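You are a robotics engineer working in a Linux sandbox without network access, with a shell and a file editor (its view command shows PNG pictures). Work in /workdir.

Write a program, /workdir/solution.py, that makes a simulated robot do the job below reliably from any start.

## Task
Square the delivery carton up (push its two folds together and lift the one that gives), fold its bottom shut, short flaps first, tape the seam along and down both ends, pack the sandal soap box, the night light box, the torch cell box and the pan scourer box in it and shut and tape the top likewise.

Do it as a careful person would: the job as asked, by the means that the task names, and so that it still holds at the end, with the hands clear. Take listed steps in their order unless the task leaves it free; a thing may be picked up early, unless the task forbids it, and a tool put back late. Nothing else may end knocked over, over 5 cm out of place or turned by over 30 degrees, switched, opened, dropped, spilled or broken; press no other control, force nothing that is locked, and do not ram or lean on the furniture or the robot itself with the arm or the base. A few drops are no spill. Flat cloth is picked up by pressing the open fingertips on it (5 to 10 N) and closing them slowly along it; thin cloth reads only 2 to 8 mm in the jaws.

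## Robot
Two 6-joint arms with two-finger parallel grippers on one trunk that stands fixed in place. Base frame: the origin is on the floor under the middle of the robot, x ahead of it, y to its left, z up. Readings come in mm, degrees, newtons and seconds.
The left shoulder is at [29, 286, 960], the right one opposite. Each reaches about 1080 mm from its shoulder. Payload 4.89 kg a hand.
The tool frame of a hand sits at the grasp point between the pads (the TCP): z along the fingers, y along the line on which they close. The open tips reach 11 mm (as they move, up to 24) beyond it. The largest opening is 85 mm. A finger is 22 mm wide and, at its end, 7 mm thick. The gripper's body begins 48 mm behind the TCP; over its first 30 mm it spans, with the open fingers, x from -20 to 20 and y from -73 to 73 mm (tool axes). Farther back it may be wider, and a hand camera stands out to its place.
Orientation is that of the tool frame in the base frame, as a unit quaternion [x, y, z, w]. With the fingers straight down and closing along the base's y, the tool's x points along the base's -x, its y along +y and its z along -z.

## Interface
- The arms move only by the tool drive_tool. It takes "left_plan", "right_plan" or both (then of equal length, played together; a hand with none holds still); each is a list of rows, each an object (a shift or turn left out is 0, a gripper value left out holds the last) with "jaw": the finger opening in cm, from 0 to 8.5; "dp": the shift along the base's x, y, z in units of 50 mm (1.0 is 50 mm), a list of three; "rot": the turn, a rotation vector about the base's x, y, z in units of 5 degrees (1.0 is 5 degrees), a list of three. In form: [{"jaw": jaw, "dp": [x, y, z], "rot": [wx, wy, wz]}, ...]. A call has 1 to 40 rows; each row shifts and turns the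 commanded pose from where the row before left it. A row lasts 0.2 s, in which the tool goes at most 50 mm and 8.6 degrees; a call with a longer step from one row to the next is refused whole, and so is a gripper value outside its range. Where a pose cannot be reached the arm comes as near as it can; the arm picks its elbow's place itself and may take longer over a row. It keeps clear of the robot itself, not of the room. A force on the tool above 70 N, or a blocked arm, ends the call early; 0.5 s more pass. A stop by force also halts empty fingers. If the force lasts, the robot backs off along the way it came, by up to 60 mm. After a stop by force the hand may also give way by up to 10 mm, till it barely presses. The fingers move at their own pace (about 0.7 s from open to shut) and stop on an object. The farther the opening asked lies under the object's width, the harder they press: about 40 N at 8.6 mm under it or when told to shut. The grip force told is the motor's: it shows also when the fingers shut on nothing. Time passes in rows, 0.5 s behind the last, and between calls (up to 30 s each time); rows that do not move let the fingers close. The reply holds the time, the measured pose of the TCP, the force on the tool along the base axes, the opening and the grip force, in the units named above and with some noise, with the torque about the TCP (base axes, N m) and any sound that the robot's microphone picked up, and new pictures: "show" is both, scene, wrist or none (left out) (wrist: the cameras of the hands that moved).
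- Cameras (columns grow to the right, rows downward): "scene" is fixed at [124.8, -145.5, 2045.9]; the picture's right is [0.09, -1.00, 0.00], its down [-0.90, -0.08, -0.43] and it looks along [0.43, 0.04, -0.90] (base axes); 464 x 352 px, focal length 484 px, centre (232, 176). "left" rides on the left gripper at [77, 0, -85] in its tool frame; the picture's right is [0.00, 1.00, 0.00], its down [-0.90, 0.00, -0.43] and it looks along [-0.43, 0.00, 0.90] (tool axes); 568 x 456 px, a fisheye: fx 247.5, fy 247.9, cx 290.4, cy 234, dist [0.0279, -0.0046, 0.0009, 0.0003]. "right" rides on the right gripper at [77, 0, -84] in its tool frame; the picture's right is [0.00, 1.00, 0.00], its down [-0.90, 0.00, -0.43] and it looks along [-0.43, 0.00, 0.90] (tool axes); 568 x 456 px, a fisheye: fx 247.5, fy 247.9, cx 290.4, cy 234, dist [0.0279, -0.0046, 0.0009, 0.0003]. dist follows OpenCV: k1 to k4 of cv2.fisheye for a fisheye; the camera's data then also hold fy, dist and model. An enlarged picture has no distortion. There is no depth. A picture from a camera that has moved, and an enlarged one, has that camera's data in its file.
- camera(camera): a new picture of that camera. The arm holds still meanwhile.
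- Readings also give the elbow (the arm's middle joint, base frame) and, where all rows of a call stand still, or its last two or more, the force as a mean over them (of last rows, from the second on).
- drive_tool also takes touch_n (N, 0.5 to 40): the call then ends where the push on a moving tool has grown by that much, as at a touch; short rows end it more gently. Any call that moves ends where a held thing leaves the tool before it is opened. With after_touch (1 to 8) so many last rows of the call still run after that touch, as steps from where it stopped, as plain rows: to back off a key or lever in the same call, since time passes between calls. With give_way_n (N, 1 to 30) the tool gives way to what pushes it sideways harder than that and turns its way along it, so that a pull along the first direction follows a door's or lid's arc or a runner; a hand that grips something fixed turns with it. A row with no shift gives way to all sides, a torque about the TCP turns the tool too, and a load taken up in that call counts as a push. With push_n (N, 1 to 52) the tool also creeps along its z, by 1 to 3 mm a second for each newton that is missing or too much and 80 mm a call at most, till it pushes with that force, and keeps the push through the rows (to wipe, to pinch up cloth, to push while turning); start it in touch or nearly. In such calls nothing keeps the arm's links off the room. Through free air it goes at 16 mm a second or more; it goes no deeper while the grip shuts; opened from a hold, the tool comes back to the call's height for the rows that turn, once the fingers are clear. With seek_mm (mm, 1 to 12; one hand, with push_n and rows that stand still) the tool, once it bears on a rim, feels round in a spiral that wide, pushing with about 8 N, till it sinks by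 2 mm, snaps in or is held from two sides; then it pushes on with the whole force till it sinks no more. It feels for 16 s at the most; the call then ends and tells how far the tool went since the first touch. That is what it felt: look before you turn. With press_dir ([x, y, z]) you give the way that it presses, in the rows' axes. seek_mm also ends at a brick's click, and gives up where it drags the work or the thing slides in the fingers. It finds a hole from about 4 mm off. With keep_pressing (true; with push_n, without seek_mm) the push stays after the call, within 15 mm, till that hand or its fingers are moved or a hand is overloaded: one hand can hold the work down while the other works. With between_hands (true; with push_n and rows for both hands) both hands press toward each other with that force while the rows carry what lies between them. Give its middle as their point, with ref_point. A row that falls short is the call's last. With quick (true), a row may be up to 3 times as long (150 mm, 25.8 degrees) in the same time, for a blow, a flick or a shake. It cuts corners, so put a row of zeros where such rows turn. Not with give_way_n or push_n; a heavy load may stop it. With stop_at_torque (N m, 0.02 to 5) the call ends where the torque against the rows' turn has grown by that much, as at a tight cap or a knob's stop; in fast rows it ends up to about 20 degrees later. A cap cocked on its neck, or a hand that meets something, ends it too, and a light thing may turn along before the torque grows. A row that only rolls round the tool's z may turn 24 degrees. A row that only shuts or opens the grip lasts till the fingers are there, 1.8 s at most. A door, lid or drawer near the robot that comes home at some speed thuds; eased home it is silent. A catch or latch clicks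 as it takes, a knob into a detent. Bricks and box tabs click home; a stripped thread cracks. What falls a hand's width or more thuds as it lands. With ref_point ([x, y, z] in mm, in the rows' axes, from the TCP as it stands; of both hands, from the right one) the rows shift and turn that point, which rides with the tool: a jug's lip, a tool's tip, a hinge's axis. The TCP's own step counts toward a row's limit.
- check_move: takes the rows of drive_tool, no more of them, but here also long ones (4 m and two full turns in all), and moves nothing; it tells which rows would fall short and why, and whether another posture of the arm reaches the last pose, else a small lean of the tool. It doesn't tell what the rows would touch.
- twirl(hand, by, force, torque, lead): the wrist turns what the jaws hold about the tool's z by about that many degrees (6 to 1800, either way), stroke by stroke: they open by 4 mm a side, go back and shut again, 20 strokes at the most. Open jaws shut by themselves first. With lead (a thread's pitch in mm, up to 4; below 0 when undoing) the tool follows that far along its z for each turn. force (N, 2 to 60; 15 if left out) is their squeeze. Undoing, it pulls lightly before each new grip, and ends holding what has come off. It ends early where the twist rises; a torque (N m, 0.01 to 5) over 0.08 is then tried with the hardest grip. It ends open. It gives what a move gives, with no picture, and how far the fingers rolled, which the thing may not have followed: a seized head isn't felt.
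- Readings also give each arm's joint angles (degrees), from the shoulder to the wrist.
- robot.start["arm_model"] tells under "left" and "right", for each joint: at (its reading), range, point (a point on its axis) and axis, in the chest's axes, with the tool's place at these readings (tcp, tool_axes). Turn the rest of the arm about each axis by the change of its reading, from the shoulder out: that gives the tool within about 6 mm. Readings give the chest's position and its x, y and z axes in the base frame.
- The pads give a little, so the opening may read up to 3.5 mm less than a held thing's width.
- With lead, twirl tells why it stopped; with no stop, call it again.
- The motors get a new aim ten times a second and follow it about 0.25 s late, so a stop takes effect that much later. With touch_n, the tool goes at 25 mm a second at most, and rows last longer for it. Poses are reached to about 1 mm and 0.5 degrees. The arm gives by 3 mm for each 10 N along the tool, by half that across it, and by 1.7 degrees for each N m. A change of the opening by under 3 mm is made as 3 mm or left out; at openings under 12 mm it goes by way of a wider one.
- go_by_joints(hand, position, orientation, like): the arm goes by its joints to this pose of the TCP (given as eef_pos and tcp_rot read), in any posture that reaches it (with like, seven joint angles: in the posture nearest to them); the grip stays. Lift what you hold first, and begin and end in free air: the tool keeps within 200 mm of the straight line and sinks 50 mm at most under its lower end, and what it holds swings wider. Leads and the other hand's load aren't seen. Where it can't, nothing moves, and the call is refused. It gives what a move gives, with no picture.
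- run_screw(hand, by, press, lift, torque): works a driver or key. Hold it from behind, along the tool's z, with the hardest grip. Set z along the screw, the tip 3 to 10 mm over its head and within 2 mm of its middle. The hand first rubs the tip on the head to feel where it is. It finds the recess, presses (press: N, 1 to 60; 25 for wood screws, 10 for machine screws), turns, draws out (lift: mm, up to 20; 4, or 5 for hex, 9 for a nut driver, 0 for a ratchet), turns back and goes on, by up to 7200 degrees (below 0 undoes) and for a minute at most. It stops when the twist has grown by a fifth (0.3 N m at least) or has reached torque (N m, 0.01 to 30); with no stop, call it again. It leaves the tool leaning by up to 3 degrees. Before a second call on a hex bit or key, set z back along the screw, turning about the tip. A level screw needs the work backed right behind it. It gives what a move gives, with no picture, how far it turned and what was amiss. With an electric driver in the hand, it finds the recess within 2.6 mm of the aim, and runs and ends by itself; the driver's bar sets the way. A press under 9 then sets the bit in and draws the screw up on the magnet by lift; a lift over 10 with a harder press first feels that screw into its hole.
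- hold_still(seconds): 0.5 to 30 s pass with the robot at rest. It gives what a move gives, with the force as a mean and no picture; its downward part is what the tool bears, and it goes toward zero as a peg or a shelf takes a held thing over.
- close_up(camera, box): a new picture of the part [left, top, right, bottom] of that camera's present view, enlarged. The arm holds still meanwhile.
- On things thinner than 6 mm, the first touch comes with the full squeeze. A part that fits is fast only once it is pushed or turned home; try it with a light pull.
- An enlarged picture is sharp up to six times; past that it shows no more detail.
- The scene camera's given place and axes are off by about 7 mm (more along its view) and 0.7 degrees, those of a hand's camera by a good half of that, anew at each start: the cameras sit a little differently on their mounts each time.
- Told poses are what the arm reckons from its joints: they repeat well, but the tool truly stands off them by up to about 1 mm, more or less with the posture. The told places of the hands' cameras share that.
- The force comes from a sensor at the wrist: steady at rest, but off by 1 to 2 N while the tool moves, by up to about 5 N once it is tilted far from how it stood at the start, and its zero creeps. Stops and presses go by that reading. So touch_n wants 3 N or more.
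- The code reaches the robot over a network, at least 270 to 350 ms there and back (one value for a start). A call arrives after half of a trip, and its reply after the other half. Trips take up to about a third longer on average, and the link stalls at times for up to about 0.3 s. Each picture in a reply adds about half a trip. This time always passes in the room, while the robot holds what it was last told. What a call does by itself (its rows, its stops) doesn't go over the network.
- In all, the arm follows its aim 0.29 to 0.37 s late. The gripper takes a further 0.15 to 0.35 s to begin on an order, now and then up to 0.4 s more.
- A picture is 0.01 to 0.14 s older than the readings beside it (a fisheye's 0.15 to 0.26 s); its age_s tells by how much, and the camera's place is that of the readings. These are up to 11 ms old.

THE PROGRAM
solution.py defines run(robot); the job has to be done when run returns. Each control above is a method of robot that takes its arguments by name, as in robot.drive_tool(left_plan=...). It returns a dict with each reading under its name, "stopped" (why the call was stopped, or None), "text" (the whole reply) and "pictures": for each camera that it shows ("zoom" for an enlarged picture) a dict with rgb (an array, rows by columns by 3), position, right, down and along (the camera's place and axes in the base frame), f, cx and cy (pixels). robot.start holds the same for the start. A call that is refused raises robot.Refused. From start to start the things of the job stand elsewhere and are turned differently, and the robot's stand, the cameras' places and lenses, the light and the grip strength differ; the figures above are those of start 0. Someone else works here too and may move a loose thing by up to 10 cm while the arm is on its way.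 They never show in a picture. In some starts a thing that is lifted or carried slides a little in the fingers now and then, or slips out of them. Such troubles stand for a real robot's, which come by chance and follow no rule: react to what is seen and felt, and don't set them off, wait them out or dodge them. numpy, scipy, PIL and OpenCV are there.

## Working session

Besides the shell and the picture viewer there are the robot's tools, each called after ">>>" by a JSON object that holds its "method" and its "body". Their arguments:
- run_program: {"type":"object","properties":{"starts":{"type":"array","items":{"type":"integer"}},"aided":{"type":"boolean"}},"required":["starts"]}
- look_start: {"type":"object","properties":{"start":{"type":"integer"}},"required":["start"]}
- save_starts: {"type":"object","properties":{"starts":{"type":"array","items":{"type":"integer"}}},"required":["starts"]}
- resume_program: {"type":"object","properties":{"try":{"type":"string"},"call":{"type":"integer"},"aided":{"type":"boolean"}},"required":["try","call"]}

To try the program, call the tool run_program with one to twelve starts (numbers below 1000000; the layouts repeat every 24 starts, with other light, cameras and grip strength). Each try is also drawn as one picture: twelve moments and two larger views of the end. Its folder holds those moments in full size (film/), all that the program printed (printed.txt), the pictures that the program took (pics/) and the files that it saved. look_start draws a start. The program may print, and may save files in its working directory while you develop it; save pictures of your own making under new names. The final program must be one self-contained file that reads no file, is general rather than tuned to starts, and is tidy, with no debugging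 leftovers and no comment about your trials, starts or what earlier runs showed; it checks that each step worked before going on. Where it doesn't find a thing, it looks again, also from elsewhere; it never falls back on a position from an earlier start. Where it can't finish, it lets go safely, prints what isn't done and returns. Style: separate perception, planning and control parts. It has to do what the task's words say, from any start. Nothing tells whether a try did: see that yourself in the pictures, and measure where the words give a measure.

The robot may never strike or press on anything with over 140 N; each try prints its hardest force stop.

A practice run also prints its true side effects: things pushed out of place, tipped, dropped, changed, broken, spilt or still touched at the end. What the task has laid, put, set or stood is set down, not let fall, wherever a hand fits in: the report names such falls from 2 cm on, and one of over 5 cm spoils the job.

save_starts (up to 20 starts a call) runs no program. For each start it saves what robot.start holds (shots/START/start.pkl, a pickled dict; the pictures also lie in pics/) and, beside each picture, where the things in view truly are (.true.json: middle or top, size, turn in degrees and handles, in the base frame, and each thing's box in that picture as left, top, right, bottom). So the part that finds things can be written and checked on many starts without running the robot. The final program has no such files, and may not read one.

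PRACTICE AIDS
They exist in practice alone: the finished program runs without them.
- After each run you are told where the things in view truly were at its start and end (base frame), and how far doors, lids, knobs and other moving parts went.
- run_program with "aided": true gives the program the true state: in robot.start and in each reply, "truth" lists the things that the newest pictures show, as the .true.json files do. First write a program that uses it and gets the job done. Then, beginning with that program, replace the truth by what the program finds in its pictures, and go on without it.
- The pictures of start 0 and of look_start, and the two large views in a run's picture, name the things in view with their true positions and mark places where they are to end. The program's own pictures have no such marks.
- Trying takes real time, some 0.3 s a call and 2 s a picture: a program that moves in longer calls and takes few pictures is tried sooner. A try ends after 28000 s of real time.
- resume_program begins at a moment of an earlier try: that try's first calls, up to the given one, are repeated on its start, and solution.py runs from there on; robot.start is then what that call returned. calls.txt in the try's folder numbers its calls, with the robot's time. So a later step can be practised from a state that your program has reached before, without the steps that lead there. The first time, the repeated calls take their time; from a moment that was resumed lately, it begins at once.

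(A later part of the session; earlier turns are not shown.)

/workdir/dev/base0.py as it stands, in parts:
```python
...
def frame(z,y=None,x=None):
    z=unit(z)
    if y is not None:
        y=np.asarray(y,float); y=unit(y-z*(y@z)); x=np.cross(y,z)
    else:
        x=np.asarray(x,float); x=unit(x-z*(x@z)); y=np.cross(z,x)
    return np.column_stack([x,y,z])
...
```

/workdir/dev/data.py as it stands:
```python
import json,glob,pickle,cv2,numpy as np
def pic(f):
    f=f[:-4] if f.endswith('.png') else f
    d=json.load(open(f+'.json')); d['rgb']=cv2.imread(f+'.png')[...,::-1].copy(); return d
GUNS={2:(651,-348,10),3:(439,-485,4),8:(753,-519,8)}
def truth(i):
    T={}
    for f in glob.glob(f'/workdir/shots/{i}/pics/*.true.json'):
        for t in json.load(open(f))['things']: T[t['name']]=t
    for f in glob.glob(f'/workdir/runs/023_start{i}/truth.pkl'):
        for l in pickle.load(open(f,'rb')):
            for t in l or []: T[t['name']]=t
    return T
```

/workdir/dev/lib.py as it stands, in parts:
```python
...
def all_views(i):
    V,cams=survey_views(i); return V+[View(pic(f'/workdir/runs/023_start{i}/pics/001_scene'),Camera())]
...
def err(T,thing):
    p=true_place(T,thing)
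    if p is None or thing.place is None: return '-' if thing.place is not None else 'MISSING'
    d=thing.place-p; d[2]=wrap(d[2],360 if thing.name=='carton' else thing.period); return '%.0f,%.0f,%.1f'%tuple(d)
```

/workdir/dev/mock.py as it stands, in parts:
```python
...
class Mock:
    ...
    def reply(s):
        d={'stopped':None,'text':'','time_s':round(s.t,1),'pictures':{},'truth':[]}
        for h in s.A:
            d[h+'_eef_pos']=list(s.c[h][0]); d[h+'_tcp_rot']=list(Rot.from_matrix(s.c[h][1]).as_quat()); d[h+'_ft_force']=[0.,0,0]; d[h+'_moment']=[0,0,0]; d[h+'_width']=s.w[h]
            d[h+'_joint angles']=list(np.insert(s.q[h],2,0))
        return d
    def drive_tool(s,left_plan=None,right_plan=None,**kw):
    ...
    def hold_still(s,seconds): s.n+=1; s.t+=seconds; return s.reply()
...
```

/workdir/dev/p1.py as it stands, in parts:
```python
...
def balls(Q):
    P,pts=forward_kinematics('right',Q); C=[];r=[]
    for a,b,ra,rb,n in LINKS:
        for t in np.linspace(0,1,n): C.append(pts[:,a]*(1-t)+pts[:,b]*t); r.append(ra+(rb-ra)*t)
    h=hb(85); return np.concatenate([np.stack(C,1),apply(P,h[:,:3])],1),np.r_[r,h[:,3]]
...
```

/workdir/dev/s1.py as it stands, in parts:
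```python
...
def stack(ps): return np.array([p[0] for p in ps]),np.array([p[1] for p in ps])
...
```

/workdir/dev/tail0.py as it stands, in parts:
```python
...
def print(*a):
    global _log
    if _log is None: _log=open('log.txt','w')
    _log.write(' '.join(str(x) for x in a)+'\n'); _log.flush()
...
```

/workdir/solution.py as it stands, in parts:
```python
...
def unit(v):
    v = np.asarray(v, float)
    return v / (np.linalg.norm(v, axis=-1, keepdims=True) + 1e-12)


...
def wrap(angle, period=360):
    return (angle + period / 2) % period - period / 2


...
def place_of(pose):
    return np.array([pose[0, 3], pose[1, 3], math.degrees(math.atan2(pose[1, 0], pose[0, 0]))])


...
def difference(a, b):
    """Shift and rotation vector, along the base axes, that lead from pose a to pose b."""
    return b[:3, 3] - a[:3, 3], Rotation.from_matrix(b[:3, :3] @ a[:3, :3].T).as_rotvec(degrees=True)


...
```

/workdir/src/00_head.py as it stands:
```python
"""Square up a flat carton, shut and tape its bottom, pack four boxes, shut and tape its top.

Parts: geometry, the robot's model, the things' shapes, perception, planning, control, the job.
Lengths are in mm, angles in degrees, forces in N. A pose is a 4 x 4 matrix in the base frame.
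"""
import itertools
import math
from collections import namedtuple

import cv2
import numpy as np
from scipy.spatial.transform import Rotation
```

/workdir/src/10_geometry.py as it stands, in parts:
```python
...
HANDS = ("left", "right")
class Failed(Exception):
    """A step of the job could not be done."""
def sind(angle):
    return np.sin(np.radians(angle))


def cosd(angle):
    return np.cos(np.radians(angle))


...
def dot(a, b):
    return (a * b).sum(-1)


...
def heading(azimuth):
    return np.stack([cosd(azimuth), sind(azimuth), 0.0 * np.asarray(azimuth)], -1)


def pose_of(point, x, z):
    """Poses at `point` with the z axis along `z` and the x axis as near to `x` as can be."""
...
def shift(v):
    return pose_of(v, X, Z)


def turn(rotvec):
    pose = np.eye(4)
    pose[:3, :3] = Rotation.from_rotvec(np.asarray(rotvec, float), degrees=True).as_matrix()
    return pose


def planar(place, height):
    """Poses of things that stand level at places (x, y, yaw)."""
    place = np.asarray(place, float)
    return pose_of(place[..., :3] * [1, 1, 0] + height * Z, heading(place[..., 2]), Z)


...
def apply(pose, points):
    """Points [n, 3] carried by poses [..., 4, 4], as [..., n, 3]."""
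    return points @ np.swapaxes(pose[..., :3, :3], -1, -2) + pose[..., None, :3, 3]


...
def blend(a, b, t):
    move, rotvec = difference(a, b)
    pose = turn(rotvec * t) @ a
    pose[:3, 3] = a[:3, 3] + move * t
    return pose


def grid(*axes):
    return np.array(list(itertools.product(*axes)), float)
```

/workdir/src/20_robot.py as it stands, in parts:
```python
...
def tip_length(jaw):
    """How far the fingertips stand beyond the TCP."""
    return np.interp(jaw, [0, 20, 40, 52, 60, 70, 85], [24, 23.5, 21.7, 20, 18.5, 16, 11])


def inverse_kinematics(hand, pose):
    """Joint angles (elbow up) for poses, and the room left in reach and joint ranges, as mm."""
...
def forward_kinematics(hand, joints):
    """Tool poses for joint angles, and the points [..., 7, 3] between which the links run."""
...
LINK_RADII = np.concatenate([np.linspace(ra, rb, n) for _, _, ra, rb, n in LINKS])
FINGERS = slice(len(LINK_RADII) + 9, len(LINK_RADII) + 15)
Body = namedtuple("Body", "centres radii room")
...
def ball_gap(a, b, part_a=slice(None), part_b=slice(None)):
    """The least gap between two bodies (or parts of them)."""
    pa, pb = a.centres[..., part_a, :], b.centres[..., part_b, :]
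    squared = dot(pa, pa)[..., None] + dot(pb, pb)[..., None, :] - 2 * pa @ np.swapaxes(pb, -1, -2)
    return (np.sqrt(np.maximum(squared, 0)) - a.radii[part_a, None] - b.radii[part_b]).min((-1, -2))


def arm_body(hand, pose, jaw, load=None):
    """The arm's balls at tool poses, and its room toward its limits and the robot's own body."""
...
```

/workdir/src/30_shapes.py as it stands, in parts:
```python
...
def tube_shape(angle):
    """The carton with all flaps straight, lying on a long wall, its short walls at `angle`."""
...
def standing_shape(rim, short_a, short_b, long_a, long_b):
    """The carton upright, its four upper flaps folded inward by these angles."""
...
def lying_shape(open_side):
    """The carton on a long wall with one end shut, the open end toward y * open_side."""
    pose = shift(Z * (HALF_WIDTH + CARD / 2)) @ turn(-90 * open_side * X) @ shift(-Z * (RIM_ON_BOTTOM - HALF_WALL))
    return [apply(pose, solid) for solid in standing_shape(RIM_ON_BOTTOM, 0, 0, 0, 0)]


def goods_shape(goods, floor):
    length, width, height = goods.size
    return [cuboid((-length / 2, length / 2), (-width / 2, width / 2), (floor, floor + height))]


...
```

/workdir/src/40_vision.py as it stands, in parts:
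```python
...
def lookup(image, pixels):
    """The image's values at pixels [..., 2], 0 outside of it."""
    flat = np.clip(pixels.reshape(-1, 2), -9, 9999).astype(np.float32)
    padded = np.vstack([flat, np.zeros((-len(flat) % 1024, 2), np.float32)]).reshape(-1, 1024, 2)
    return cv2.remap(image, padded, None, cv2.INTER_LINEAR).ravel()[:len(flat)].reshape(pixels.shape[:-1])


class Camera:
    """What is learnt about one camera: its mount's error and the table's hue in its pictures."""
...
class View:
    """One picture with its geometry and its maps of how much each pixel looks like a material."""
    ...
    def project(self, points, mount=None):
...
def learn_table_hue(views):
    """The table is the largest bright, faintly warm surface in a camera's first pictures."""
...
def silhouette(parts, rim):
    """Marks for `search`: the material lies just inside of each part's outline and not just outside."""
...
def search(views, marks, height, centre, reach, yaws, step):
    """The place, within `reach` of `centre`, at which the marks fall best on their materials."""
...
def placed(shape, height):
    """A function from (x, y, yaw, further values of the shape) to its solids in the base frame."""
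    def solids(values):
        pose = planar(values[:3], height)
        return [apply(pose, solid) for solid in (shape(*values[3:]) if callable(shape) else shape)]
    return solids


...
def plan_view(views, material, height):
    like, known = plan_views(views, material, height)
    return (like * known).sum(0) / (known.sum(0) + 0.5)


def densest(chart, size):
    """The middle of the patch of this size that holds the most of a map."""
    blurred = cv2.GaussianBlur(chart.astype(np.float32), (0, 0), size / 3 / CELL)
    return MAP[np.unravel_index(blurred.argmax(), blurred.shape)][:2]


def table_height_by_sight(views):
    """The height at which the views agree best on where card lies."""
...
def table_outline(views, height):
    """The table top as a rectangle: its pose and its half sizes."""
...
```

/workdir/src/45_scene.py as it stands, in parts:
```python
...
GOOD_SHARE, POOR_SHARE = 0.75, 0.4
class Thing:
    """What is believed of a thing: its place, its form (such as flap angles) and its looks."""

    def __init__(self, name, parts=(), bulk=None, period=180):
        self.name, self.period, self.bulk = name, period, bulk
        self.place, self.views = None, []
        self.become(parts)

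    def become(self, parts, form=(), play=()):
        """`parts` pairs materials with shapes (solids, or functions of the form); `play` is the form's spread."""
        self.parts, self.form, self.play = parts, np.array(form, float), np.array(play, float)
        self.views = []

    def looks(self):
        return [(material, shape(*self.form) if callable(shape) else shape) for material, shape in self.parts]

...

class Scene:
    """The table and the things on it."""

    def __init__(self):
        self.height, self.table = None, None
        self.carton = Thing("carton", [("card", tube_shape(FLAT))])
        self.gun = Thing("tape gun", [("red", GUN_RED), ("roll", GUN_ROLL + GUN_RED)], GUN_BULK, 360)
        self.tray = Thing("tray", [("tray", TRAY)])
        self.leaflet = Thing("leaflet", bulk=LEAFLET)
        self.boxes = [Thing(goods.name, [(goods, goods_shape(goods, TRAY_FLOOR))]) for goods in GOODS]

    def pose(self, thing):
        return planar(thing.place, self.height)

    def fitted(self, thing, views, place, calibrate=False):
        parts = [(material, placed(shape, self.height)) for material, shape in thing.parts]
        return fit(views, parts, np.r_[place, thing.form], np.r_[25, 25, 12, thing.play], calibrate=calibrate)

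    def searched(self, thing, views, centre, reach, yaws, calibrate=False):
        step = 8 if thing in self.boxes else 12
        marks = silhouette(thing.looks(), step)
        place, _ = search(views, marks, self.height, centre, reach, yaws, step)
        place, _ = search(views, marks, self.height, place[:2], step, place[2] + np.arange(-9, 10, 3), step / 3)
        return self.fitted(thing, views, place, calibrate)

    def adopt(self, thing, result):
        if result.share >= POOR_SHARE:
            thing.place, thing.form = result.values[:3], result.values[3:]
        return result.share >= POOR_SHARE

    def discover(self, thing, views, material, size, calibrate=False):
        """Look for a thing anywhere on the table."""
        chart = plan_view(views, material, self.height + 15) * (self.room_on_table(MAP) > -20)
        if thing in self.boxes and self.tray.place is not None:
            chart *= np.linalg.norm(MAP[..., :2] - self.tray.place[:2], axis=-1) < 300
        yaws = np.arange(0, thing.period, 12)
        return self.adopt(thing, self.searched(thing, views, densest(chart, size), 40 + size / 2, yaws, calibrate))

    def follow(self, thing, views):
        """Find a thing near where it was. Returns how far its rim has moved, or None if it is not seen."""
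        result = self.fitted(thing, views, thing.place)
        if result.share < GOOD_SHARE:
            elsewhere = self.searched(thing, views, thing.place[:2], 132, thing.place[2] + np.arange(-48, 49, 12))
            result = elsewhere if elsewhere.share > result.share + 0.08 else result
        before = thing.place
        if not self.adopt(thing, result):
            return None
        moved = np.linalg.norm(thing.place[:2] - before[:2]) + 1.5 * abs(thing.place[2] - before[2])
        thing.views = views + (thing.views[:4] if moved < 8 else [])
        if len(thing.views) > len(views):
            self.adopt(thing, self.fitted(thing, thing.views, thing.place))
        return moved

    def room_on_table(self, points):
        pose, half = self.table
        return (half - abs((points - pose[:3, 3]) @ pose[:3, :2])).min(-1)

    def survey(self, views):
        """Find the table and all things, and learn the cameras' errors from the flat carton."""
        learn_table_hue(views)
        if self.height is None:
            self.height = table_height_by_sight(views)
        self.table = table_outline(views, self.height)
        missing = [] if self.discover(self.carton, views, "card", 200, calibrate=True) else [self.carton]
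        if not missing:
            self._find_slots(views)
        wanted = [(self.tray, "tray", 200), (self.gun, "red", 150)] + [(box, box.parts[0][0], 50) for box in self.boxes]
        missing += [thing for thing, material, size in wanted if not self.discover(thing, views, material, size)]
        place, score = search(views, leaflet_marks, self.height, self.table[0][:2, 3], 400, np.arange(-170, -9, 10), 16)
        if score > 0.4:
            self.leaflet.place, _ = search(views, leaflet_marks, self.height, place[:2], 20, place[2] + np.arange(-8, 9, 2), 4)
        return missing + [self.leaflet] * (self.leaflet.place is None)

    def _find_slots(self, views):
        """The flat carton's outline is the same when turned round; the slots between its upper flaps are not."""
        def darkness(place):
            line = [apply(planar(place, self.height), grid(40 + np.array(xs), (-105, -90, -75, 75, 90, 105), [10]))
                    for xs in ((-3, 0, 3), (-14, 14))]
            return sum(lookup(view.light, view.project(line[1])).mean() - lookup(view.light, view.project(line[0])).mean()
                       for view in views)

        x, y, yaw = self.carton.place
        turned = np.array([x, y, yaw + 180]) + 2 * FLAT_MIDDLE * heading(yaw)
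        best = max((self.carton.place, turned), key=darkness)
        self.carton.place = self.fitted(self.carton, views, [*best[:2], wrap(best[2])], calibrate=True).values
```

```bash
cd /workdir && cat > src/50_manoeuvres.py <<'E'
# ======================================================================================
# Planning: the manoeuvres, each in the frame of the thing that it handles
# ======================================================================================
# `phases` maps a name to each hand's poses; the first phase hovers clear of the thing.
# `swept` holds points that the thing passes; `slack` lets the two hands' balls overlap.
Manoeuvre = namedtuple("Manoeuvre", "phases jaws loads swept slack", defaults=({}, None, 0))
SIDES = {"left": -1, "right": 1}  # the end of the carton, along its x, at which each hand works


def fingertip(point, z, x, jaw, edge=0.0):
    """Tool poses that put the fingertips' middle, moved by `edge` along the tool's x, at points."""
    return pose_of(point, x, z).reshape(-1, 4, 4) @ shift([-edge, 0, -tip_length(jaw)])


def leaning(lean, toward):
    """The tool's z when it points down and, by `lean`, toward a level direction."""
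    return toward * sind(lean) - Z * cosd(lean)


def column(values):
    return np.array(values, float).reshape(-1, 1)


def both(make, *args):
    return {hand: make(side, *args) for hand, side in SIDES.items()}


def moved(poses, *shifts):
    """The last of the poses, shifted by each of the vectors."""
    return shift(np.array(shifts, float)) @ poses[-1]


def feeling_options():
    """A fingertip comes down on the table beside the flat carton."""
    spots = [(x, y, 0) for x in (-150, 0, 150, 300) for y in (-160, -80, 0, 80, 160) if abs(x - 75) > 100 or abs(y) > 125]
    return [Manoeuvre({"hover": {hand: fingertip(spot + 110 * Z, -Z, x, 60)}, "ready": {hand: fingertip(spot + 25 * Z, -Z, x, 60)}},
                      {hand: 60}) for spot in spots for hand, side in SIDES.items() for x in (side * X, -Y)]


def dragging_options(target):
    """Both hands press on the flat carton and slide it to `target`."""
    middle = shift(FLAT_MIDDLE * X)
    frames = np.array([blend(middle, target @ middle, t) for t in np.linspace(0, 1, 9)])
    swept = apply(frames, grid(np.linspace(-185, 185, 9), np.linspace(-126, 126, 5), [8])).reshape(-1, 3)
    options = []
    for azimuth, roll in itertools.product((0, -40, 40, -80, 80), (0, 1)):
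        def hand(side, height):
            outward = side * heading(azimuth)
            return fingertip(outward * [125, 90, 0] + height * Z, -Z, side * np.cross(Z, outward) if roll else outward, 60)
        options.append(Manoeuvre({"hover": both(lambda s: frames[0] @ hand(s, 130)),
                                  "press": both(lambda s: frames[0] @ hand(s, column([22, 8.5]))),
                                  "drag": both(lambda s: frames @ hand(s, 8.5)),
                                  "leave": both(lambda s: frames[-1] @ hand(s, 130))}, dict(left=60, right=60), swept=swept))
    return options


def squaring(shove, angle):
    """The left fingers stop one fold; the right ones push the other, lift it and carry it past upright.

    The carton, open by `angle` so far, is shoved along meanwhile to give the left hand room to lean.
    """
    def left(angles, slides):
        lean = np.clip((angles - 40) * 0.7, 0, 48)
        return fingertip(X * (slides - 114) + Z * (1.5 + 22 * sind(lean)), leaning(lean, X), -X, 60, -11)

    def right(angles, slides):
        z = leaning(np.clip((angles - 50) * 0.5, 0, 30), X)
        fold = X * (slides + 106 + 150 * cosd(angles) + 5 * sind(angles)) + Z * (150 * sind(angles) + 6)
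        return fingertip(fold + 12 * z, z, X, 60, -11)

    def upright(x, heights):
        return fingertip(X * column(x) + Z * column(heights), -Z, X, 60, -11)

    first = max(25.0, angle - 12)
    out, back = column(np.linspace(first, 122, 25)), column(np.linspace(118, 82, 9))
    slides = np.minimum(shove, 150 * (1 - cosd(out)))
    stop = left(column([0]), 0)
    if angle < 15:
        phases = {"hover": dict(left=moved(stop, [-8, 0, 130]), right=upright(280, 130)),
                  "ready": dict(left=moved(stop, [-4, 0, 20], [-4, 0, 0], [0, 0, 0]), right=upright([274, 272, 272], [20, 1.5, 1.5])),
                  "close": dict(right=upright(248, 1.5)),
                  "lift": dict(right=upright([256, 254, 234], [1.5, 8, 28]))}
    else:
        ahead = right(out[:1], 0)
        phases = {"hover": dict(left=moved(stop, [-25, 0, 190]), right=moved(ahead, [20, 0, 190 - ahead[0, 2, 3]])),
                  "ready": dict(left=moved(left(out[:1], 0), [-25, 0, 0], [0, 0, 0]), right=moved(ahead, [20, 0, 0], [10, 0, 0]))}
    phases["sweep"] = dict(left=left(out, slides), right=right(out, slides))
    phases["back"] = dict(left=left(back, shove), right=right(back, shove))
    phases["leave"] = dict(left=moved(phases["back"]["left"], [-20, 0, 10], [-45, 0, 170]),
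                           right=moved(phases["back"]["right"], [15, 0, 0], [30, 0, 70]))
    return Manoeuvre(phases, dict(left=60, right=60), swept=grid(np.linspace(-110, 262, 9), (-126, 0, 126), [8]))


def squaring_options(angle):
    return [squaring(shove, angle) for shove in (110, 150, 70)]


def clamp(side, roll, gap, height=0.0):
    """Fingertips against an end wall, about the carton's middle; the hand comes from `roll` off the vertical."""
    back = Z * cosd(roll) + Y * sind(roll)
    return fingertip(side * X * column(gap) + Z * column(height), -side * X * cosd(40) - back * sind(40), back, 70, 11)


def clamping(height, roll):
    """Phases that close in on a carton whose walls' middle is at `height`, or leave it when played backward."""
    return {"hover": both(clamp, roll, 165, height + 110), "near": both(clamp, roll, [135, 116], height),
            "squeeze": both(clamp, roll, 107.5, height)}


def clamping_options(height, rolls):
    return [Manoeuvre(clamping(height, roll), dict(left=70, right=70)) for roll in rolls]


CLAMP_ROLLS = {1: (-20, -45, -65), -1: (70, 45, 25)}  # where a quarter turn each way may begin


def carrying_options(height, target, target_height, way):
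    """Squeeze the end walls, lift the carton, give it a quarter turn about its x and set it down at `target`."""
    options = []
    for roll in CLAMP_ROLLS[way]:
        lifted, above = shift(175 * Z), target @ shift(175 * Z)
        frames = np.array([blend(lifted, above, t) @ turn(-90 * way * t * X) for t in np.linspace(0, 1, 13)])
        size = np.array([114, 126, 78] if height < 100 else [114, 78, 126])
        down = clamping(target_height - 1, roll + 90 * way)
        phases = clamping(height, roll)
        phases["carry"] = both(lambda side: frames @ clamp(side, roll, 107.5))
        for name, like in (("lower", "squeeze"), ("release", "near"), ("leave", "hover")):
            phases[name] = {hand: target @ poses[::-1] for hand, poses in down[like].items()}
        swept = apply(frames, grid(*[(-1, -0.5, 0, 0.5, 1)] * 3) * size).reshape(-1, 3)
        options.append(Manoeuvre(phases, dict(left=70, right=70), swept=swept))
    return options


def on_flap(hinge, inward, angles, radius):
    """Points on a flap that is folded inward by `angles`, and the normals of its outer face."""
    return (hinge + radius * (Z * cosd(angles) + inward * sind(angles)), Z * sind(angles) - inward * cosd(angles))


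def short_folding_options(rim):
    """The short flaps are bent far in, so that they stay level when they spring back."""
    def push(side, angles):
        point, normal = on_flap(side * HALF_LENGTH * X + (rim - SHORT_DROP) * Z, -side * X, column(angles), 52)
        z = leaning(10, -side * X)
        across = abs(dot(normal, np.cross(Y, z)))[:, None]
        return fingertip(point + (CARD / 2 + 11 * across) * normal, z, side * X, 0)

    return [Manoeuvre({"hover": both(lambda s: moved(push(s, 0), [35 * s, 0, 90])),
                       "ready": both(lambda s: moved(push(s, 0), [16 * s, 0, 40], [12 * s, 0, 0])),
                       "fold": both(push, np.arange(0, 111, 5)),
                       "bend": both(push, np.linspace(113, 153, 11)),
                       "leave": both(lambda s: np.vstack([push(s, np.linspace(145, 60, 9)), moved(push(s, 60), [25 * s, 0, 110])]))},
                      dict(left=0, right=0))]


def long_folding_options(rim):
    """Both long flaps are pushed shut at once, so that the carton does not slide."""
    def push(side, flap, angles):
        angles = column(angles)
        early = np.clip(1 - angles / 60, 0, 1)
        point, normal = on_flap(flap * side * HALF_WIDTH * Y + rim * Z, -flap * side * Y, angles, 52 + 6 * early)
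        cos, sin = cosd(angles), np.maximum(sind(angles), 0)
        stand_off = CARD / 2 + (7 + 6 * cos) * cos + 11 * sind(28) * sin
        return fingertip(point + stand_off * normal - 10 * side * early * X, leaning(28, -side * X), side * X, 0)

    return [Manoeuvre({"hover": both(lambda s: moved(push(s, flap, -35), [45 * s, 0, 100])),
                       "ready": both(lambda s: moved(push(s, flap, -35), [15 * s, 8 * s * flap, 35], [0, 8 * s * flap, 0])),
                       "begin": both(push, flap, np.arange(-35, 36, 5)),
                       "fold": both(push, flap, np.linspace(40, 95, 12)),
                       "leave": both(lambda s: np.vstack([push(s, flap, np.linspace(88, 30, 7)),
                                                          moved(push(s, flap, 30), [45 * s, 15 * s * flap, 80])]))},
                      dict(left=0, right=0), slack=45) for flap in (1, -1)]


def splaying_options(rim):
    """The long flaps are bent outward from within, to let the packing hand's camera pass."""
    def push(side, flap, angles):
        angles = column(angles)
        point, normal = on_flap(flap * side * HALF_WIDTH * Y + rim * Z, -flap * side * Y, angles, 58)
        stand_off = 9 * cosd(angles) - 5 * sind(angles)
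        return fingertip(point - stand_off * normal - 10 * side * X, leaning(28, -side * X), side * X, 0)

    return [Manoeuvre({"hover": both(lambda s: moved(push(s, flap, 0), [45 * s, -15 * s * flap, 95])),
                       "ready": both(lambda s: moved(push(s, flap, 0), [15 * s, -15 * s * flap, 35], [0, -12 * s * flap, 0])),
                       "bend": both(push, flap, np.arange(0, -46, -5)),
                       "leave": both(lambda s: np.vstack([push(s, flap, [-30, -15, 0]), moved(push(s, flap, 0), [45 * s, 0, 95])]))},
                      dict(left=0, right=0), slack=45) for flap in (1, -1)]


# ---- the tape gun ----
GUN_BALLS = np.array([(-40, 0, 29, 20), (0, 0, 29, 20), (60, 0, 29, 20), (130, 26, 29, 59), (185, -12, 27, 36), (228, -32, 27, 31)], float)
TAPING_TILT, STEEP_TILT = 45, 80
START_LEAN, END_LEAN, CUT_LEAN, TAIL = -15.0, 52.0, 24.0, 52.0


def gun_grip(tilt):
    """The tool's pose in the gun's frame when it holds the handle, `tilt` off the handle's line."""
    return pose_of([40, 0, GUN_HEIGHT + 3], X * sind(tilt) + Z * cosd(tilt), X * cosd(tilt) - Z * sind(tilt))


def load_of(balls, grip):
    """Balls of a thing's frame in the frame of the tool that holds it at `grip`."""
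    return np.column_stack([apply(np.linalg.inv(grip), balls[:, :3]), balls[:, 3]])


def gun_handling_options(grip):
    held = grip[None]
    return [Manoeuvre({"hover": dict(right=moved(held, [-25, 0, 85])), "reach": dict(right=moved(held, [0, 0, 40], [0, 0, 0])),
                       "lift": dict(right=moved(held, [0, 0, 110]))}, dict(right=50))]


def roller_track(rim):
    """The roller's way up one end wall, along the seam and down the other, in legs of (points, normals, leans)."""
    end, top = HALF_LENGTH + CARD / 2, rim + CARD / 2

    def leg(xs, zs, angles, leans, count):
        x, z, angle, lean = (column(np.linspace(*pair, count)) for pair in (xs, zs, angles, leans))
        return X * x + Z * z, X * cosd(angle) + Z * sind(angle), lean

    return {"press": leg((end, end), (top - TAIL, top - TAIL), (0, 0), (START_LEAN, START_LEAN), 1),
            "up": leg((end, end), (top - TAIL, top), (0, 0), (START_LEAN, START_LEAN), 4),
            "onto": leg((end, end), (top, top), (0, 90), (START_LEAN, START_LEAN), 7),
            "near third": leg((end, 50), (top, top), (90, 90), (START_LEAN, -8), 4),
            "to middle": leg((50, 0), (top, top), (90, 90), (-8, 0), 3),
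            "far third": leg((0, -50), (top, top), (90, 90), (0, 30), 6),
            "to edge": leg((-50, 12 - end), (top, top), (90, 90), (30, END_LEAN), 6),
            "half over": leg((-end, -end), (top, top), (90, 135), (END_LEAN, END_LEAN), 4),
            "over": leg((-end, -end), (top, top), (135, 180), (END_LEAN, END_LEAN), 4),
            "down": leg((-end, -end), (top, top - TAIL), (180, 180), (END_LEAN, END_LEAN), 4),
            "cut": leg((-end, -end), (top - TAIL, top - TAIL), (180, 180), (END_LEAN, CUT_LEAN), 8)}


def gun_poses(leg, grip, stand_off=0.0):
    """Tool poses that hold the roller `stand_off` away from a leg of its track."""
    points, normals, leans = leg
    centres = points + normals * (ROLLER_RADIUS + stand_off)
    return pose_of(centres, leaning(leans, X), -Y) @ shift(-GUN_ROLLER) @ grip


def tape_start_options(rim, grip):
    """The left fingers hold both long flaps down ahead of the gun, which tapes from its end wall to the middle."""
    track, options = roller_track(rim), []
    start = gun_poses(track["press"], grip, 30)
    for ahead, lean, camera in itertools.product((75, 95), (20, 35), (1, -1)):
        def straddle(heights):
            point = -ahead * X + Z * (rim + CARD / 2 + 11 * sind(lean) + column(heights))
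            return fingertip(point, leaning(lean, X), camera * X, 85)
        options.append(Manoeuvre({"hover": dict(left=straddle(110), right=moved(start, [10, 0, 70])),
                                  "hold": dict(left=straddle([45, 0])), "ready": dict(right=start),
                                  "roll": dict(right=np.vstack([gun_poses(track[leg], grip) for leg in ("up", "to middle")])),
                                  "let go": dict(left=moved(straddle(0), [0, 0, 25], [-50, 0, 110]))},
                                 dict(left=85, right=22), dict(right=load_of(GUN_BALLS, grip))))
    return options


def tape_end_options(rim, grip):
    """The left fingers press on the taped top, behind the gun, while it runs down the far wall and cuts."""
    track, options = roller_track(rim), []
    edge = gun_poses(track["to edge"], grip)[-1:]
    cut = gun_poses(track["cut"], grip)
    for spot, lean, azimuth in itertools.product(((70, 50, 0), (25, 50, 0)), (20, 40), (60, 95, 130, 165)):
        def press(heights):
            point = spot + Z * (rim + CARD / 2 + 11 * sind(lean) + column(heights))
            return fingertip(point, leaning(lean, -heading(azimuth)), heading(azimuth), 20)
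        options.append(Manoeuvre({"hover": dict(left=press(70), right=edge), "hold": dict(left=press([15, 0])),
                                  "roll": dict(right=np.vstack([gun_poses(track["down"], grip), cut])),
                                  "away": dict(right=moved(cut, [-30, 0, 5], [-50, 0, 100])),
                                  "let go": dict(left=press([25, 80]))},
                                 dict(left=20, right=22), dict(right=load_of(GUN_BALLS, grip))))
    return options


# ---- the boxes ----
CARTON_FLOOR = 7.2
# Where each box is let go in the carton: along its x, and how high. The short flaps must swing far
# down past them, so the flattest box is pushed on to the end wall and the last one lies on top.
SLOTS = {TORCH_CELLS: (39, CARTON_FLOOR), NIGHT_LIGHT: (25, CARTON_FLOOR), SOAP: (-35, CARTON_FLOOR),
         SCOURER: (0, CARTON_FLOOR + NIGHT_LIGHT.size[2])}
PUSHED_TO = 82.0


def box_grip(goods, camera):
    """The tool's pose in a box's frame (at its bottom), with the camera toward the end `camera`."""
    return fingertip(Z * (goods.size[2] - 14), leaning(10, camera * X), camera * X, goods.size[1])[0]


def box_balls(goods):
    length, width, height = goods.size
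    return np.array([(x * (length - width) / 2, 0, height / 2, 0.62 * width) for x in (-1, 0, 1)])


def picking_options(goods):
    def at(camera, *heights):
        return dict(left=moved(box_grip(goods, camera)[None], *[(TRAY_FLOOR + height) * Z for height in heights]))
    return [Manoeuvre({"hover": at(camera, 75), "reach": at(camera, 25, 0), "lift": at(camera, 20, 120)},
                      dict(left=goods.size[1] + 18)) for camera in (1, -1)]


def placing_options(goods):
    x, floor = SLOTS[goods]

    def at(camera, *heights):
        return dict(left=shift(x * X + Z * column(heights)) @ turn(90 * Z) @ box_grip(goods, camera))
    above = RIM_ON_BOTTOM + FLAP + 25
    return [Manoeuvre({"hover": at(camera, above), "enter": at(camera, floor + 50), "lower": at(camera, floor),
                       "leave": at(camera, floor + 30, above)}, dict(left=goods.size[1] + 6)) for camera in (1, -1)]


def pushing_options(goods):
    """Nearly shut fingers push a box along the carton's floor to the end wall."""
    start, end = (x - goods.size[1] / 2 - 23 for x in (SLOTS[goods][0] - 10, PUSHED_TO))

    def at(camera, xs, heights):
        return dict(left=fingertip(X * column(xs) + Z * column(heights), leaning(10, camera * Y), camera * Y, 20))
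    above, low = RIM_ON_BOTTOM + FLAP + 45, CARTON_FLOOR + 10
    return [Manoeuvre({"hover": at(camera, start, above), "enter": at(camera, start, low), "push": at(camera, end, low),
                       "leave": at(camera, [end - 12, end - 20], [low + 10, above])}, dict(left=20)) for camera in (1, -1)]


def lookout_options(hand, target, distance):
    """Poses, in the base frame, from which a hand's camera looks at `target`; the best come first."""
    options = []
    for azimuth, elevation, roll in itertools.product((135, 105, 165, 70), (58, 75), (0, 90, -90, 180)):
        z = -heading(-SIDES[hand] * azimuth) * cosd(elevation) - Z * sind(elevation)
        pose = pose_of(target - distance * z, Z, z) @ turn(roll * Z) @ shift([-77, 0, 85])
        options.append(Manoeuvre({"hover": {hand: pose[None]}}, {hand: 85}))
    return options


E
cat > src/55_planner.py <<'E'
# ======================================================================================
# Planning: clearances, the choice of manoeuvres and places, and routes through free air
# ======================================================================================
AMPLE, ROUTE_GAP = 25.0, 15.0
REST = {"left": pose_of([430, 330, 1180], -X, -Z), "right": pose_of([430, -560, 1180], -X, -Z)}


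class Obstacles:
    """Convex solids as their faces' planes."""

    def __init__(self, solids):
        faces = [np.unique(ConvexHull(solid).equations.round(3), axis=0) for solid in solids]
        most = max(map(len, faces), default=1)
        padded = [np.vstack([f, np.repeat(f[:1], most - len(f), 0)]) for f in faces]
        self.planes = np.array(padded + [[[0, 0, 0, 999]] * most], np.float32)

    def gap(self, centres, radii=0.0):
        """The least gap of balls [..., n, 3] to the solids; a little short by their edges."""
        beyond = centres.astype(np.float32) @ self.planes[..., :3].reshape(-1, 3).T + self.planes[..., 3].ravel()
        return (beyond.reshape(*centres.shape[:-1], *self.planes.shape[:2]).max(-1).min(-1) - radii).min(-1)


class Space:
    """The room as it is believed to be. `handled` may be touched by the hands; `absent` is not there."""

    def __init__(self, scene, handled=None, absent=(), reserved=()):
        def solids(things):
            return [apply(scene.pose(thing), solid) for thing in things for solid in thing.solids()]

        present = [thing for thing in scene.things() if thing not in absent]
        self.scene = scene
        self.handled = Obstacles(solids([thing for thing in present if thing is handled]))
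        self.others = Obstacles(solids([thing for thing in present if thing is not handled]) + list(reserved))

    def margin(self, body, touching=False):
        """The least of an arm's room and its gaps to the things and the table."""
        low = body.centres[..., 2] - body.radii - self.scene.height
        gaps = self.others.gap(body.centres, body.radii)
        if touching:
            low, gaps = low[..., :FINGERS.start], gaps + 5
        return np.minimum.reduce([body.room, gaps, low.min(-1),
                                  self.handled.gap(body.centres[..., ARM, :], body.radii[ARM])])

    def margins(self, manoeuvre, frames):
        """How much room a manoeuvre leaves when it is done in each of the frames [n, 4, 4]."""
        keys = {hand: [] for hand in manoeuvre.jaws}
        for phase, share in itertools.product(manoeuvre.phases.values(), (0, 0.35, 0.7, 1)):
            if share == 1 or max(map(len, phase.values())) > 3:
                for hand, poses in keys.items():
                    poses.append(phase[hand][round(share * (len(phase[hand]) - 1))] if hand in phase else poses[-1])
        bodies = [arm_body(hand, frames[:, None] @ np.array(poses), manoeuvre.jaws[hand], manoeuvre.loads.get(hand))
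                  for hand, poses in keys.items()]
        margins = [self.margin(body, touching=True).min(-1) for body in bodies]
        if len(bodies) == 2:
            margins.append(ball_gap(*bodies).min(-1) + manoeuvre.slack)
        if manoeuvre.swept is not None:
            margins.append(self.others.gap(apply(frames, manoeuvre.swept)) + 10)
        return np.minimum.reduce(margins)

    def best(self, options, frame, now=None):
        """The roomiest option, carried into the base frame, and its margin. Of equals, the one nearest to `now`."""
        def effort(option):
            hover = option.phases["hover"]
            return sum(abs(inverse_kinematics(hand, frame @ hover[hand][0])[0] - inverse_kinematics(hand, now[hand])[0]).max()
                       for hand in hover) if now else 0

        margins = [self.margins(option, frame[None])[0] for option in options]
        merits = [min(margin, AMPLE) - 0.03 * effort(option) - 0.15 * k for k, (margin, option) in enumerate(zip(margins, options))]
        option = options[np.argmax(merits)]
        phases = {name: {hand: frame @ poses for hand, poses in phase.items()} for name, phase in option.phases.items()}
        return option._replace(phases=phases), margins[np.argmax(merits)]

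    def ranked_places(self, places, solids, steps, gap, overhang=0):
        """Of `places`, listed by preference, those where a shape stands free and all steps can be done, best first.

        A step is a list of options. Yields places with their margins.
        """
        outline_points = np.vstack([np.vstack(solids)] + [(solid + np.roll(solid, k, 0)) / 2 for solid in solids for k in (1, 2, 4)])
        frames = planar(places, self.scene.height)
        standing = self.scene.room_on_table(apply(frames, np.vstack(solids))).min(-1) > -overhang
        places, frames = places[standing], frames[standing]
        later = []
        for first in range(0, len(places), 150):
            chunk = slice(first, first + 150)
            margins = np.minimum(self.others.gap(apply(frames[chunk], outline_points)) - gap + AMPLE / 2, AMPLE)
            for options in steps:
                reached = np.full(len(margins), -999.0)
                for option in options:
                    wanting = (margins > 0) & (reached < margins)
                    if wanting.any():
                        reached[wanting] = np.maximum(reached[wanting], self.margins(option, frames[chunk][wanting]))
                margins = np.minimum(margins, reached)
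            yield from ((place, margin) for place, margin in zip(places[chunk], margins) if margin >= AMPLE)
            later += [(place, margin) for place, margin in zip(places[chunk], margins) if 0 < margin < AMPLE]
        yield from sorted(later, key=lambda entry: -entry[1])

    def route(self, starts, goals, jaws, loads):
        """Both hands' poses along a way, by the joints, from `starts` to `goals` that keeps clear of everything."""
        random = np.random.default_rng(0)
        for scatter in (0, 60, 120, 200):
            ways = [self._ways(hand, starts[hand], goals[hand], jaws[hand], loads.get(hand), random, scatter) for hand in HANDS]
            for left, right in sorted(itertools.product(*ways), key=lambda pair: pair[0][0] + pair[1][0])[:400]:
                if shortfall(ball_gap(left[2], right[2]), np.concatenate([left[2].centres, right[2].centres], -2)) <= 0:
                    return dict(left=left[1], right=right[1])
        raise Failed("there is no clear way for the arms")

    def _ways(self, hand, start, goal, jaw, load, random, scatter):
        """An arm's clear ways over two stations, as (length, poses, body); a repeated station makes it wait."""
        def joints(pose, offset=(0, 0, 0)):
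            return inverse_kinematics(hand, shift(offset) @ pose)[0]

        a, b = joints(start), joints(goal)
        firsts = [(2 * a + b) / 3, a, b, joints(start, 70 * Z), joints(start, 170 * Z)]
        seconds = [(a + 2 * b) / 3, a, b, joints(goal, 70 * Z), joints(goal, 170 * Z)]
        if scatter:
            for stations, pose in ((firsts, start), (seconds, goal)):
                stations += [joints(REST[hand])] + [joints(pose, scatter * (random.normal(size=3) + 0.7 * Z)) for _ in range(3)]
        t = np.linspace(0, 1, 17)[1:, None]
        paths = np.array([np.vstack([a, a + (c - a) * t, c + (d - c) * t, d + (b - d) * t]) for c in firsts for d in seconds])
        poses = forward_kinematics(hand, paths)[0]
        body = arm_body(hand, poses, jaw, load)
        clear = shortfall(self.margin(body), body.centres) <= 0
        lengths = np.linalg.norm(np.diff(body.centres, axis=1), axis=-1).max(-1).sum(-1)
        return [(lengths[k] + k, poses[k], body._replace(centres=body.centres[k])) for k in np.flatnonzero(clear)]


def shortfall(gaps, centres):
    """By how much the gaps along a way [..., n] are too small. Near its ends they may be as small as there."""
    wanted = ROUTE_GAP
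    for end in (0, -1):
        away = np.linalg.norm(centres - centres[..., end, None, :, :], axis=-1).max(-1)
        wanted = np.minimum(wanted, gaps[..., end, None] - 4 + 0.08 * away)
    return (wanted - gaps).max(-1)


def places_near(place, reach, step, yaws, pivot=0.0):
    """Places about `place`, the nearest first. `pivot` is the shape's middle along its x."""
    steps = np.arange(-reach, reach + 1, step)
    offsets = grid(steps, steps, np.asarray(yaws) - place[2])
    offsets = offsets[np.argsort(np.linalg.norm(offsets * [1, 1, 2], axis=1), kind="stable")]
    return place + offsets + pivot * (heading(place[2]) - heading(place[2] + offsets[:, 2]))


E
python3 - <<'E'
s=open('/workdir/src/00_head.py').read()
s=s.replace("from scipy.spatial.transform","from scipy.spatial import ConvexHull\nfrom scipy.spatial.transform")
open('/workdir/src/00_head.py','w').write(s)
s=open('/workdir/src/20_robot.py').read()
s=s.replace("FINGERS = slice(","ARM = slice(0, len(LINK_RADII) + 2)\nFINGERS = slice(")
open('/workdir/src/20_robot.py','w').write(s)
E
```

```text
(no output)
```

```bash
cd /workdir && cat > src/60_control.py <<'E'
# ======================================================================================
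# Control: the arms' moves
# ======================================================================================
class Slipped(Failed):
    """A held thing has left the fingers."""


def rows_between(a, b, step):
    """How many rows of at most `step` mm, and a turn to match, lead from one pose to another."""
    move, rotvec = difference(a, b)
    return max(np.linalg.norm(move) / step, np.linalg.norm(rotvec) / np.clip(step / 4, 3, 8.2))


class Arms:
    """Drives both tools along lists of poses and keeps the latest readings."""

    def __init__(self, robot):
        self.robot, self.reply = robot, robot.start
        self.aim = {hand: self.measured(hand) for hand in HANDS}
        self.jaw = {hand: 85.0 for hand in HANDS}
        self.carrying = set()
        self.sounds = ""

    def measured(self, hand):
        pose = shift(self.reply[f"{hand}_eef_pos"])
        pose[:3, :3] = Rotation.from_quat(self.reply[f"{hand}_tcp_rot"]).as_matrix()
        return pose

    def force(self, hand):
        return np.array(self.reply[f"{hand}_ft_force"], float)

    def width(self, hand):
        return self.reply[f"{hand}_width"]

    def picture(self, camera):
        return self.robot.camera(camera=camera)["pictures"][camera]

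    def wait(self, seconds):
        self.reply = self.robot.hold_still(seconds=seconds)

    def set_jaws(self, **jaws):
        self.jaw.update(jaws)
        self.move({hand: self.aim[hand][None] for hand in jaws}, settle=2)

    def nudge(self, step=10, touch=None, **shifts):
        return self.move({hand: moved(self.aim[hand][None], by) for hand, by in shifts.items()}, step, touch, settle=2)

    def move(self, paths, step=25, touch=None, settle=0):
        """Take the hands through their poses, in step with each other. Returns whether a touch ended it."""
        rows, goal_of_row = {hand: [] for hand in paths}, []
        for k in range(max(map(len, paths.values()))):
            goals = {hand: path[min(k, len(path) - 1)] for hand, path in paths.items()}
            count = max(1, math.ceil(max(rows_between(self.aim[hand], goals[hand], step) for hand in paths)))
            for hand, goal in goals.items():
                move, rotvec = difference(self.aim[hand], goal)
                rows[hand] += [self._row(hand, move / count, rotvec / count)] * count
            self.aim.update(goals)
            goal_of_row += [k] * count
        for hand in paths:
            rows[hand] += [self._row(hand, 0 * Z, 0 * Z)] * settle
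        goal_of_row += goal_of_row[-1:] * settle
        for first in range(0, len(goal_of_row), 40):
            stop = self._drive({hand: plan[first:first + 40] for hand, plan in rows.items()}, touch)
            if stop and "held thing left" in stop:
                row, hand = re.search(r"row (\d+) \((\w+) hand", stop).groups()
                if hand in self.carrying:
                    raise Slipped(f"what the {hand} hand held has slipped out")
                k = goal_of_row[min(first + int(row), len(goal_of_row)) - 1]
                return self.move({hand: path[min(k, len(path) - 1):] for hand, path in paths.items()}, step, touch, settle)
            if stop and touch and "changed by" in stop:
                return True
            if stop:
                raise Failed(stop)
        for hand in paths:
            if rows_between(self.aim[hand], self.measured(hand), 30) > 1:
                self.forget_aims()
                raise Failed(f"the {hand} hand did not get where it was sent")
        return False

    def glide(self, paths, step):
        """Follow a dense way through free air in as few rows as its speed allows."""
        kept, last = [], 0
        for k in range(1, len(paths["left"])):
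            if k - 1 > last and max(rows_between(path[last], path[k], step) for path in paths.values()) > 1:
                last = k - 1
                kept.append(last)
        self.move({hand: path[kept + [-1]] for hand, path in paths.items()}, step, settle=2)

    def forget_aims(self, hands=HANDS):
        """Go on from where the tools are, as the robot does after a stop."""
        self.aim.update({hand: self.measured(hand) for hand in hands})

    def press_down(self, hand, force, unloaded):
        """Lower a hand until it presses with `force`; `unloaded` is the reading in free air."""
        for _ in range(8):
            missing = force - (self.force(hand) - unloaded)[2]
            if missing < 3:
                return
            self.nudge(3, **{hand: -Z * min(missing / 3, 5)})
        raise Failed(f"the {hand} hand finds nothing firm to press on")

    def _row(self, hand, move, rotvec):
        return {"jaw": float(self.jaw[hand]) / 10, "dp": (move / 50).tolist(), "rot": (rotvec / 5).tolist()}

    def _drive(self, rows, touch):
        options = {"touch_n": touch} if touch else {}
        self.reply = self.robot.drive_tool(**{f"{hand}_plan": plan for hand, plan in rows.items()}, **options)
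        self.sounds += " ".join(re.findall(r"heard:.*", self.reply["text"]))
        if self.reply["stopped"]:
            self.forget_aims()
        return self.reply["stopped"]


class Roller:
    """Rolls the gun along legs of its track, pressed on with a steady force.

    The arm is a spring, much softer across the gun than along it, so the roller is sent that much too deep.
    What the force readings show to be amiss is kept as an offset for the legs that follow.
    """
    GIVE_ALONG, GIVE_ACROSS, SAG = 0.45, 1.5, 3.5

    def __init__(self, arms, frame, grip, unloaded):
        """`unloaded` holds the force readings in free air at the first and at the last lean."""
        self.arms, self.frame, self.grip, self.unloaded = arms, frame, grip, unloaded
        self.offset = np.zeros(3)

    def _give(self, normals, leans):
        along = leaning(leans, X)
        across = np.cross(-Y, along)
        return (self.GIVE_ALONG * along * dot(along, normals)[:, None] + self.GIVE_ACROSS * across * dot(across, normals)[:, None],
                self.SAG * across * (sind(leans) - sind(START_LEAN)))

    def _drive(self, leg, force, step):
        points, normals, leans = leg
        give, lift = self._give(normals, leans)
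        poses = gun_poses((points + self.offset - force * give + lift, normals, leans), self.grip)
        self.arms.move(dict(right=self.frame @ poses), step, settle=3)
        share = (leans[-1, 0] - START_LEAN) / (END_LEAN - START_LEAN)
        load = self.arms.force("right") - (1 - share) * self.unloaded[0] - share * self.unloaded[1]
        return load @ self.frame[:3, :3] @ normals[-1], give[-1] @ normals[-1]

    def roll(self, leg, force, step=6, correct=True):
        """Roll one leg and, at its end, set the force right. Returns the force with which it arrived."""
        arrived, give = self._drive(leg, force, step)
        felt = arrived
        for _ in range(6 * correct):
            if abs(felt - force) < 1.2:
                break
            self.offset += leg[1][-1] * np.clip(0.8 * (felt - force) * give, -5, 5)
            if np.linalg.norm(self.offset) > 22:
                raise Failed("the roller does not meet the carton where it should")
            felt, give = self._drive([part[-1:] for part in leg], force, 3)
        return arrived


E
cat > src/70_job.py <<'E'
# ======================================================================================
# The job
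# ======================================================================================
SURVEY = [{"left": (560, 120, 1150, 180), "right": (560, -440, 1150, 180)},
          {"left": (580, 0, 1090, 90), "right": (580, -340, 1090, 270)},
          {"left": (580, 0, 1090, 250), "right": (580, -360, 1090, 110)}]
WORK_YAWS = np.arange(-90, -9, 10)
Hold = namedtuple("Hold", "thing grip balls")


class Worker:
    """Looking, travelling and approaching: what all steps of the job have in common."""

    def __init__(self, robot):
        self.arms, self.scene = Arms(robot), Scene()
        self.cameras = {name: Camera() for name in (*HANDS, "scene")}
        self.held = {}
        self.reserved = {}  # places that are kept free for the gun

    def space(self, handled=None):
        kept = [] if handled is self.scene.gun else self.reserved.values()
        return Space(self.scene, handled, [apply(planar(place, self.scene.height), solid) for place in kept for solid in GUN_BULK])

    def look(self, cameras):
        return [View(self.arms.picture(name), self.cameras[name]) for name in cameras]

    def take(self, hand, thing, grip, balls):
        self.held[hand] = Hold(thing, grip, balls)
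        self.arms.carrying.add(hand)

    def release(self, hand, jaw):
        self.held.pop(hand, None)
        self.arms.carrying.discard(hand)
        self.arms.set_jaws(**{hand: jaw})

    def travel(self, goals, jaws=None, keep=()):
        """Bring hands through free air to their goals. A hand with none goes to rest, unless it is to `keep` still."""
        arms = self.arms
        goals = {**REST, **{hand: arms.aim[hand] for hand in keep}, **goals}
        jaws = {hand: jaw for hand, jaw in (jaws or {}).items() if hand not in self.held}
        widest = {hand: max(jaws.get(hand, 0), min(arms.width(hand), 85)) for hand in HANDS}
        loads = {hand: load_of(hold.balls, hold.grip) for hand, hold in self.held.items()}
        way = Space(self.scene, absent=[hold.thing for hold in self.held.values()]).route(arms.aim, goals, widest, loads)
        arms.jaw.update(jaws)
        arms.glide(way, 36 if self.held else 48)
        arms.forget_aims([hand for hand in HANDS if hand not in keep])

    def survey_views(self, offset=0 * Z):
        """Pictures of the whole table, from above all that stands on it."""
        arms, views = self.arms, []
        for stations in SURVEY:
            goals = {hand: pose_of(station[:3] + offset, heading(station[3]), -Z) for hand, station in stations.items()}
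            if self.scene.table is None:
                arms.glide(overhead_way(arms.aim, goals), 48)
            else:
                self.travel(goals, dict(left=85, right=85))
            views += self.look(HANDS)
        return views

    def view_from(self, target, distance, azimuths):
        """Pictures of a point, taken by each of the hands from one of its azimuths."""
        space, goals = self.space(), {}
        for hand in azimuths:
            plan, margin = space.best(lookout_options(hand, target, distance, azimuths[hand]), np.eye(4), self.arms.aim)
            if margin > 5:
                goals[hand] = plan.phases["hover"][hand][0]
                space.other_arm = arm_body(hand, goals[hand], 85)
        self.travel(goals, dict(left=85, right=85))
        return self.look(goals)

    def inspect(self, thing):
        """Find a thing anew, from farther and farther off. Returns how far it has moved."""
        scene, views = self.scene, []
        hands = HANDS if thing is scene.carton else ["right" if thing is scene.gun else "left"]
        hands = [hand for hand in hands if hand not in self.held]
        target = apply(scene.pose(thing), np.vstack(thing.solids())).mean(0)
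        for distance, azimuths in ((330, (135, 110, 160, 80)), (430, (80, 110, 50, 160))):
            views += self.view_from(target, distance, {hand: -SIDES[hand] * np.array(azimuths) for hand in hands})
            if len(views) > (thing is scene.carton):
                shifted = scene.follow(thing, views)
                if shifted is not None:
                    return shifted
        if not scene.discover(thing, self.survey_views()):
            raise Failed(f"the {thing.name} is not to be seen")
        return math.inf

    def choose(self, thing, options):
        plan, margin = self.space(thing).best(options, self.scene.pose(thing), self.arms.aim)
        if margin < -6:
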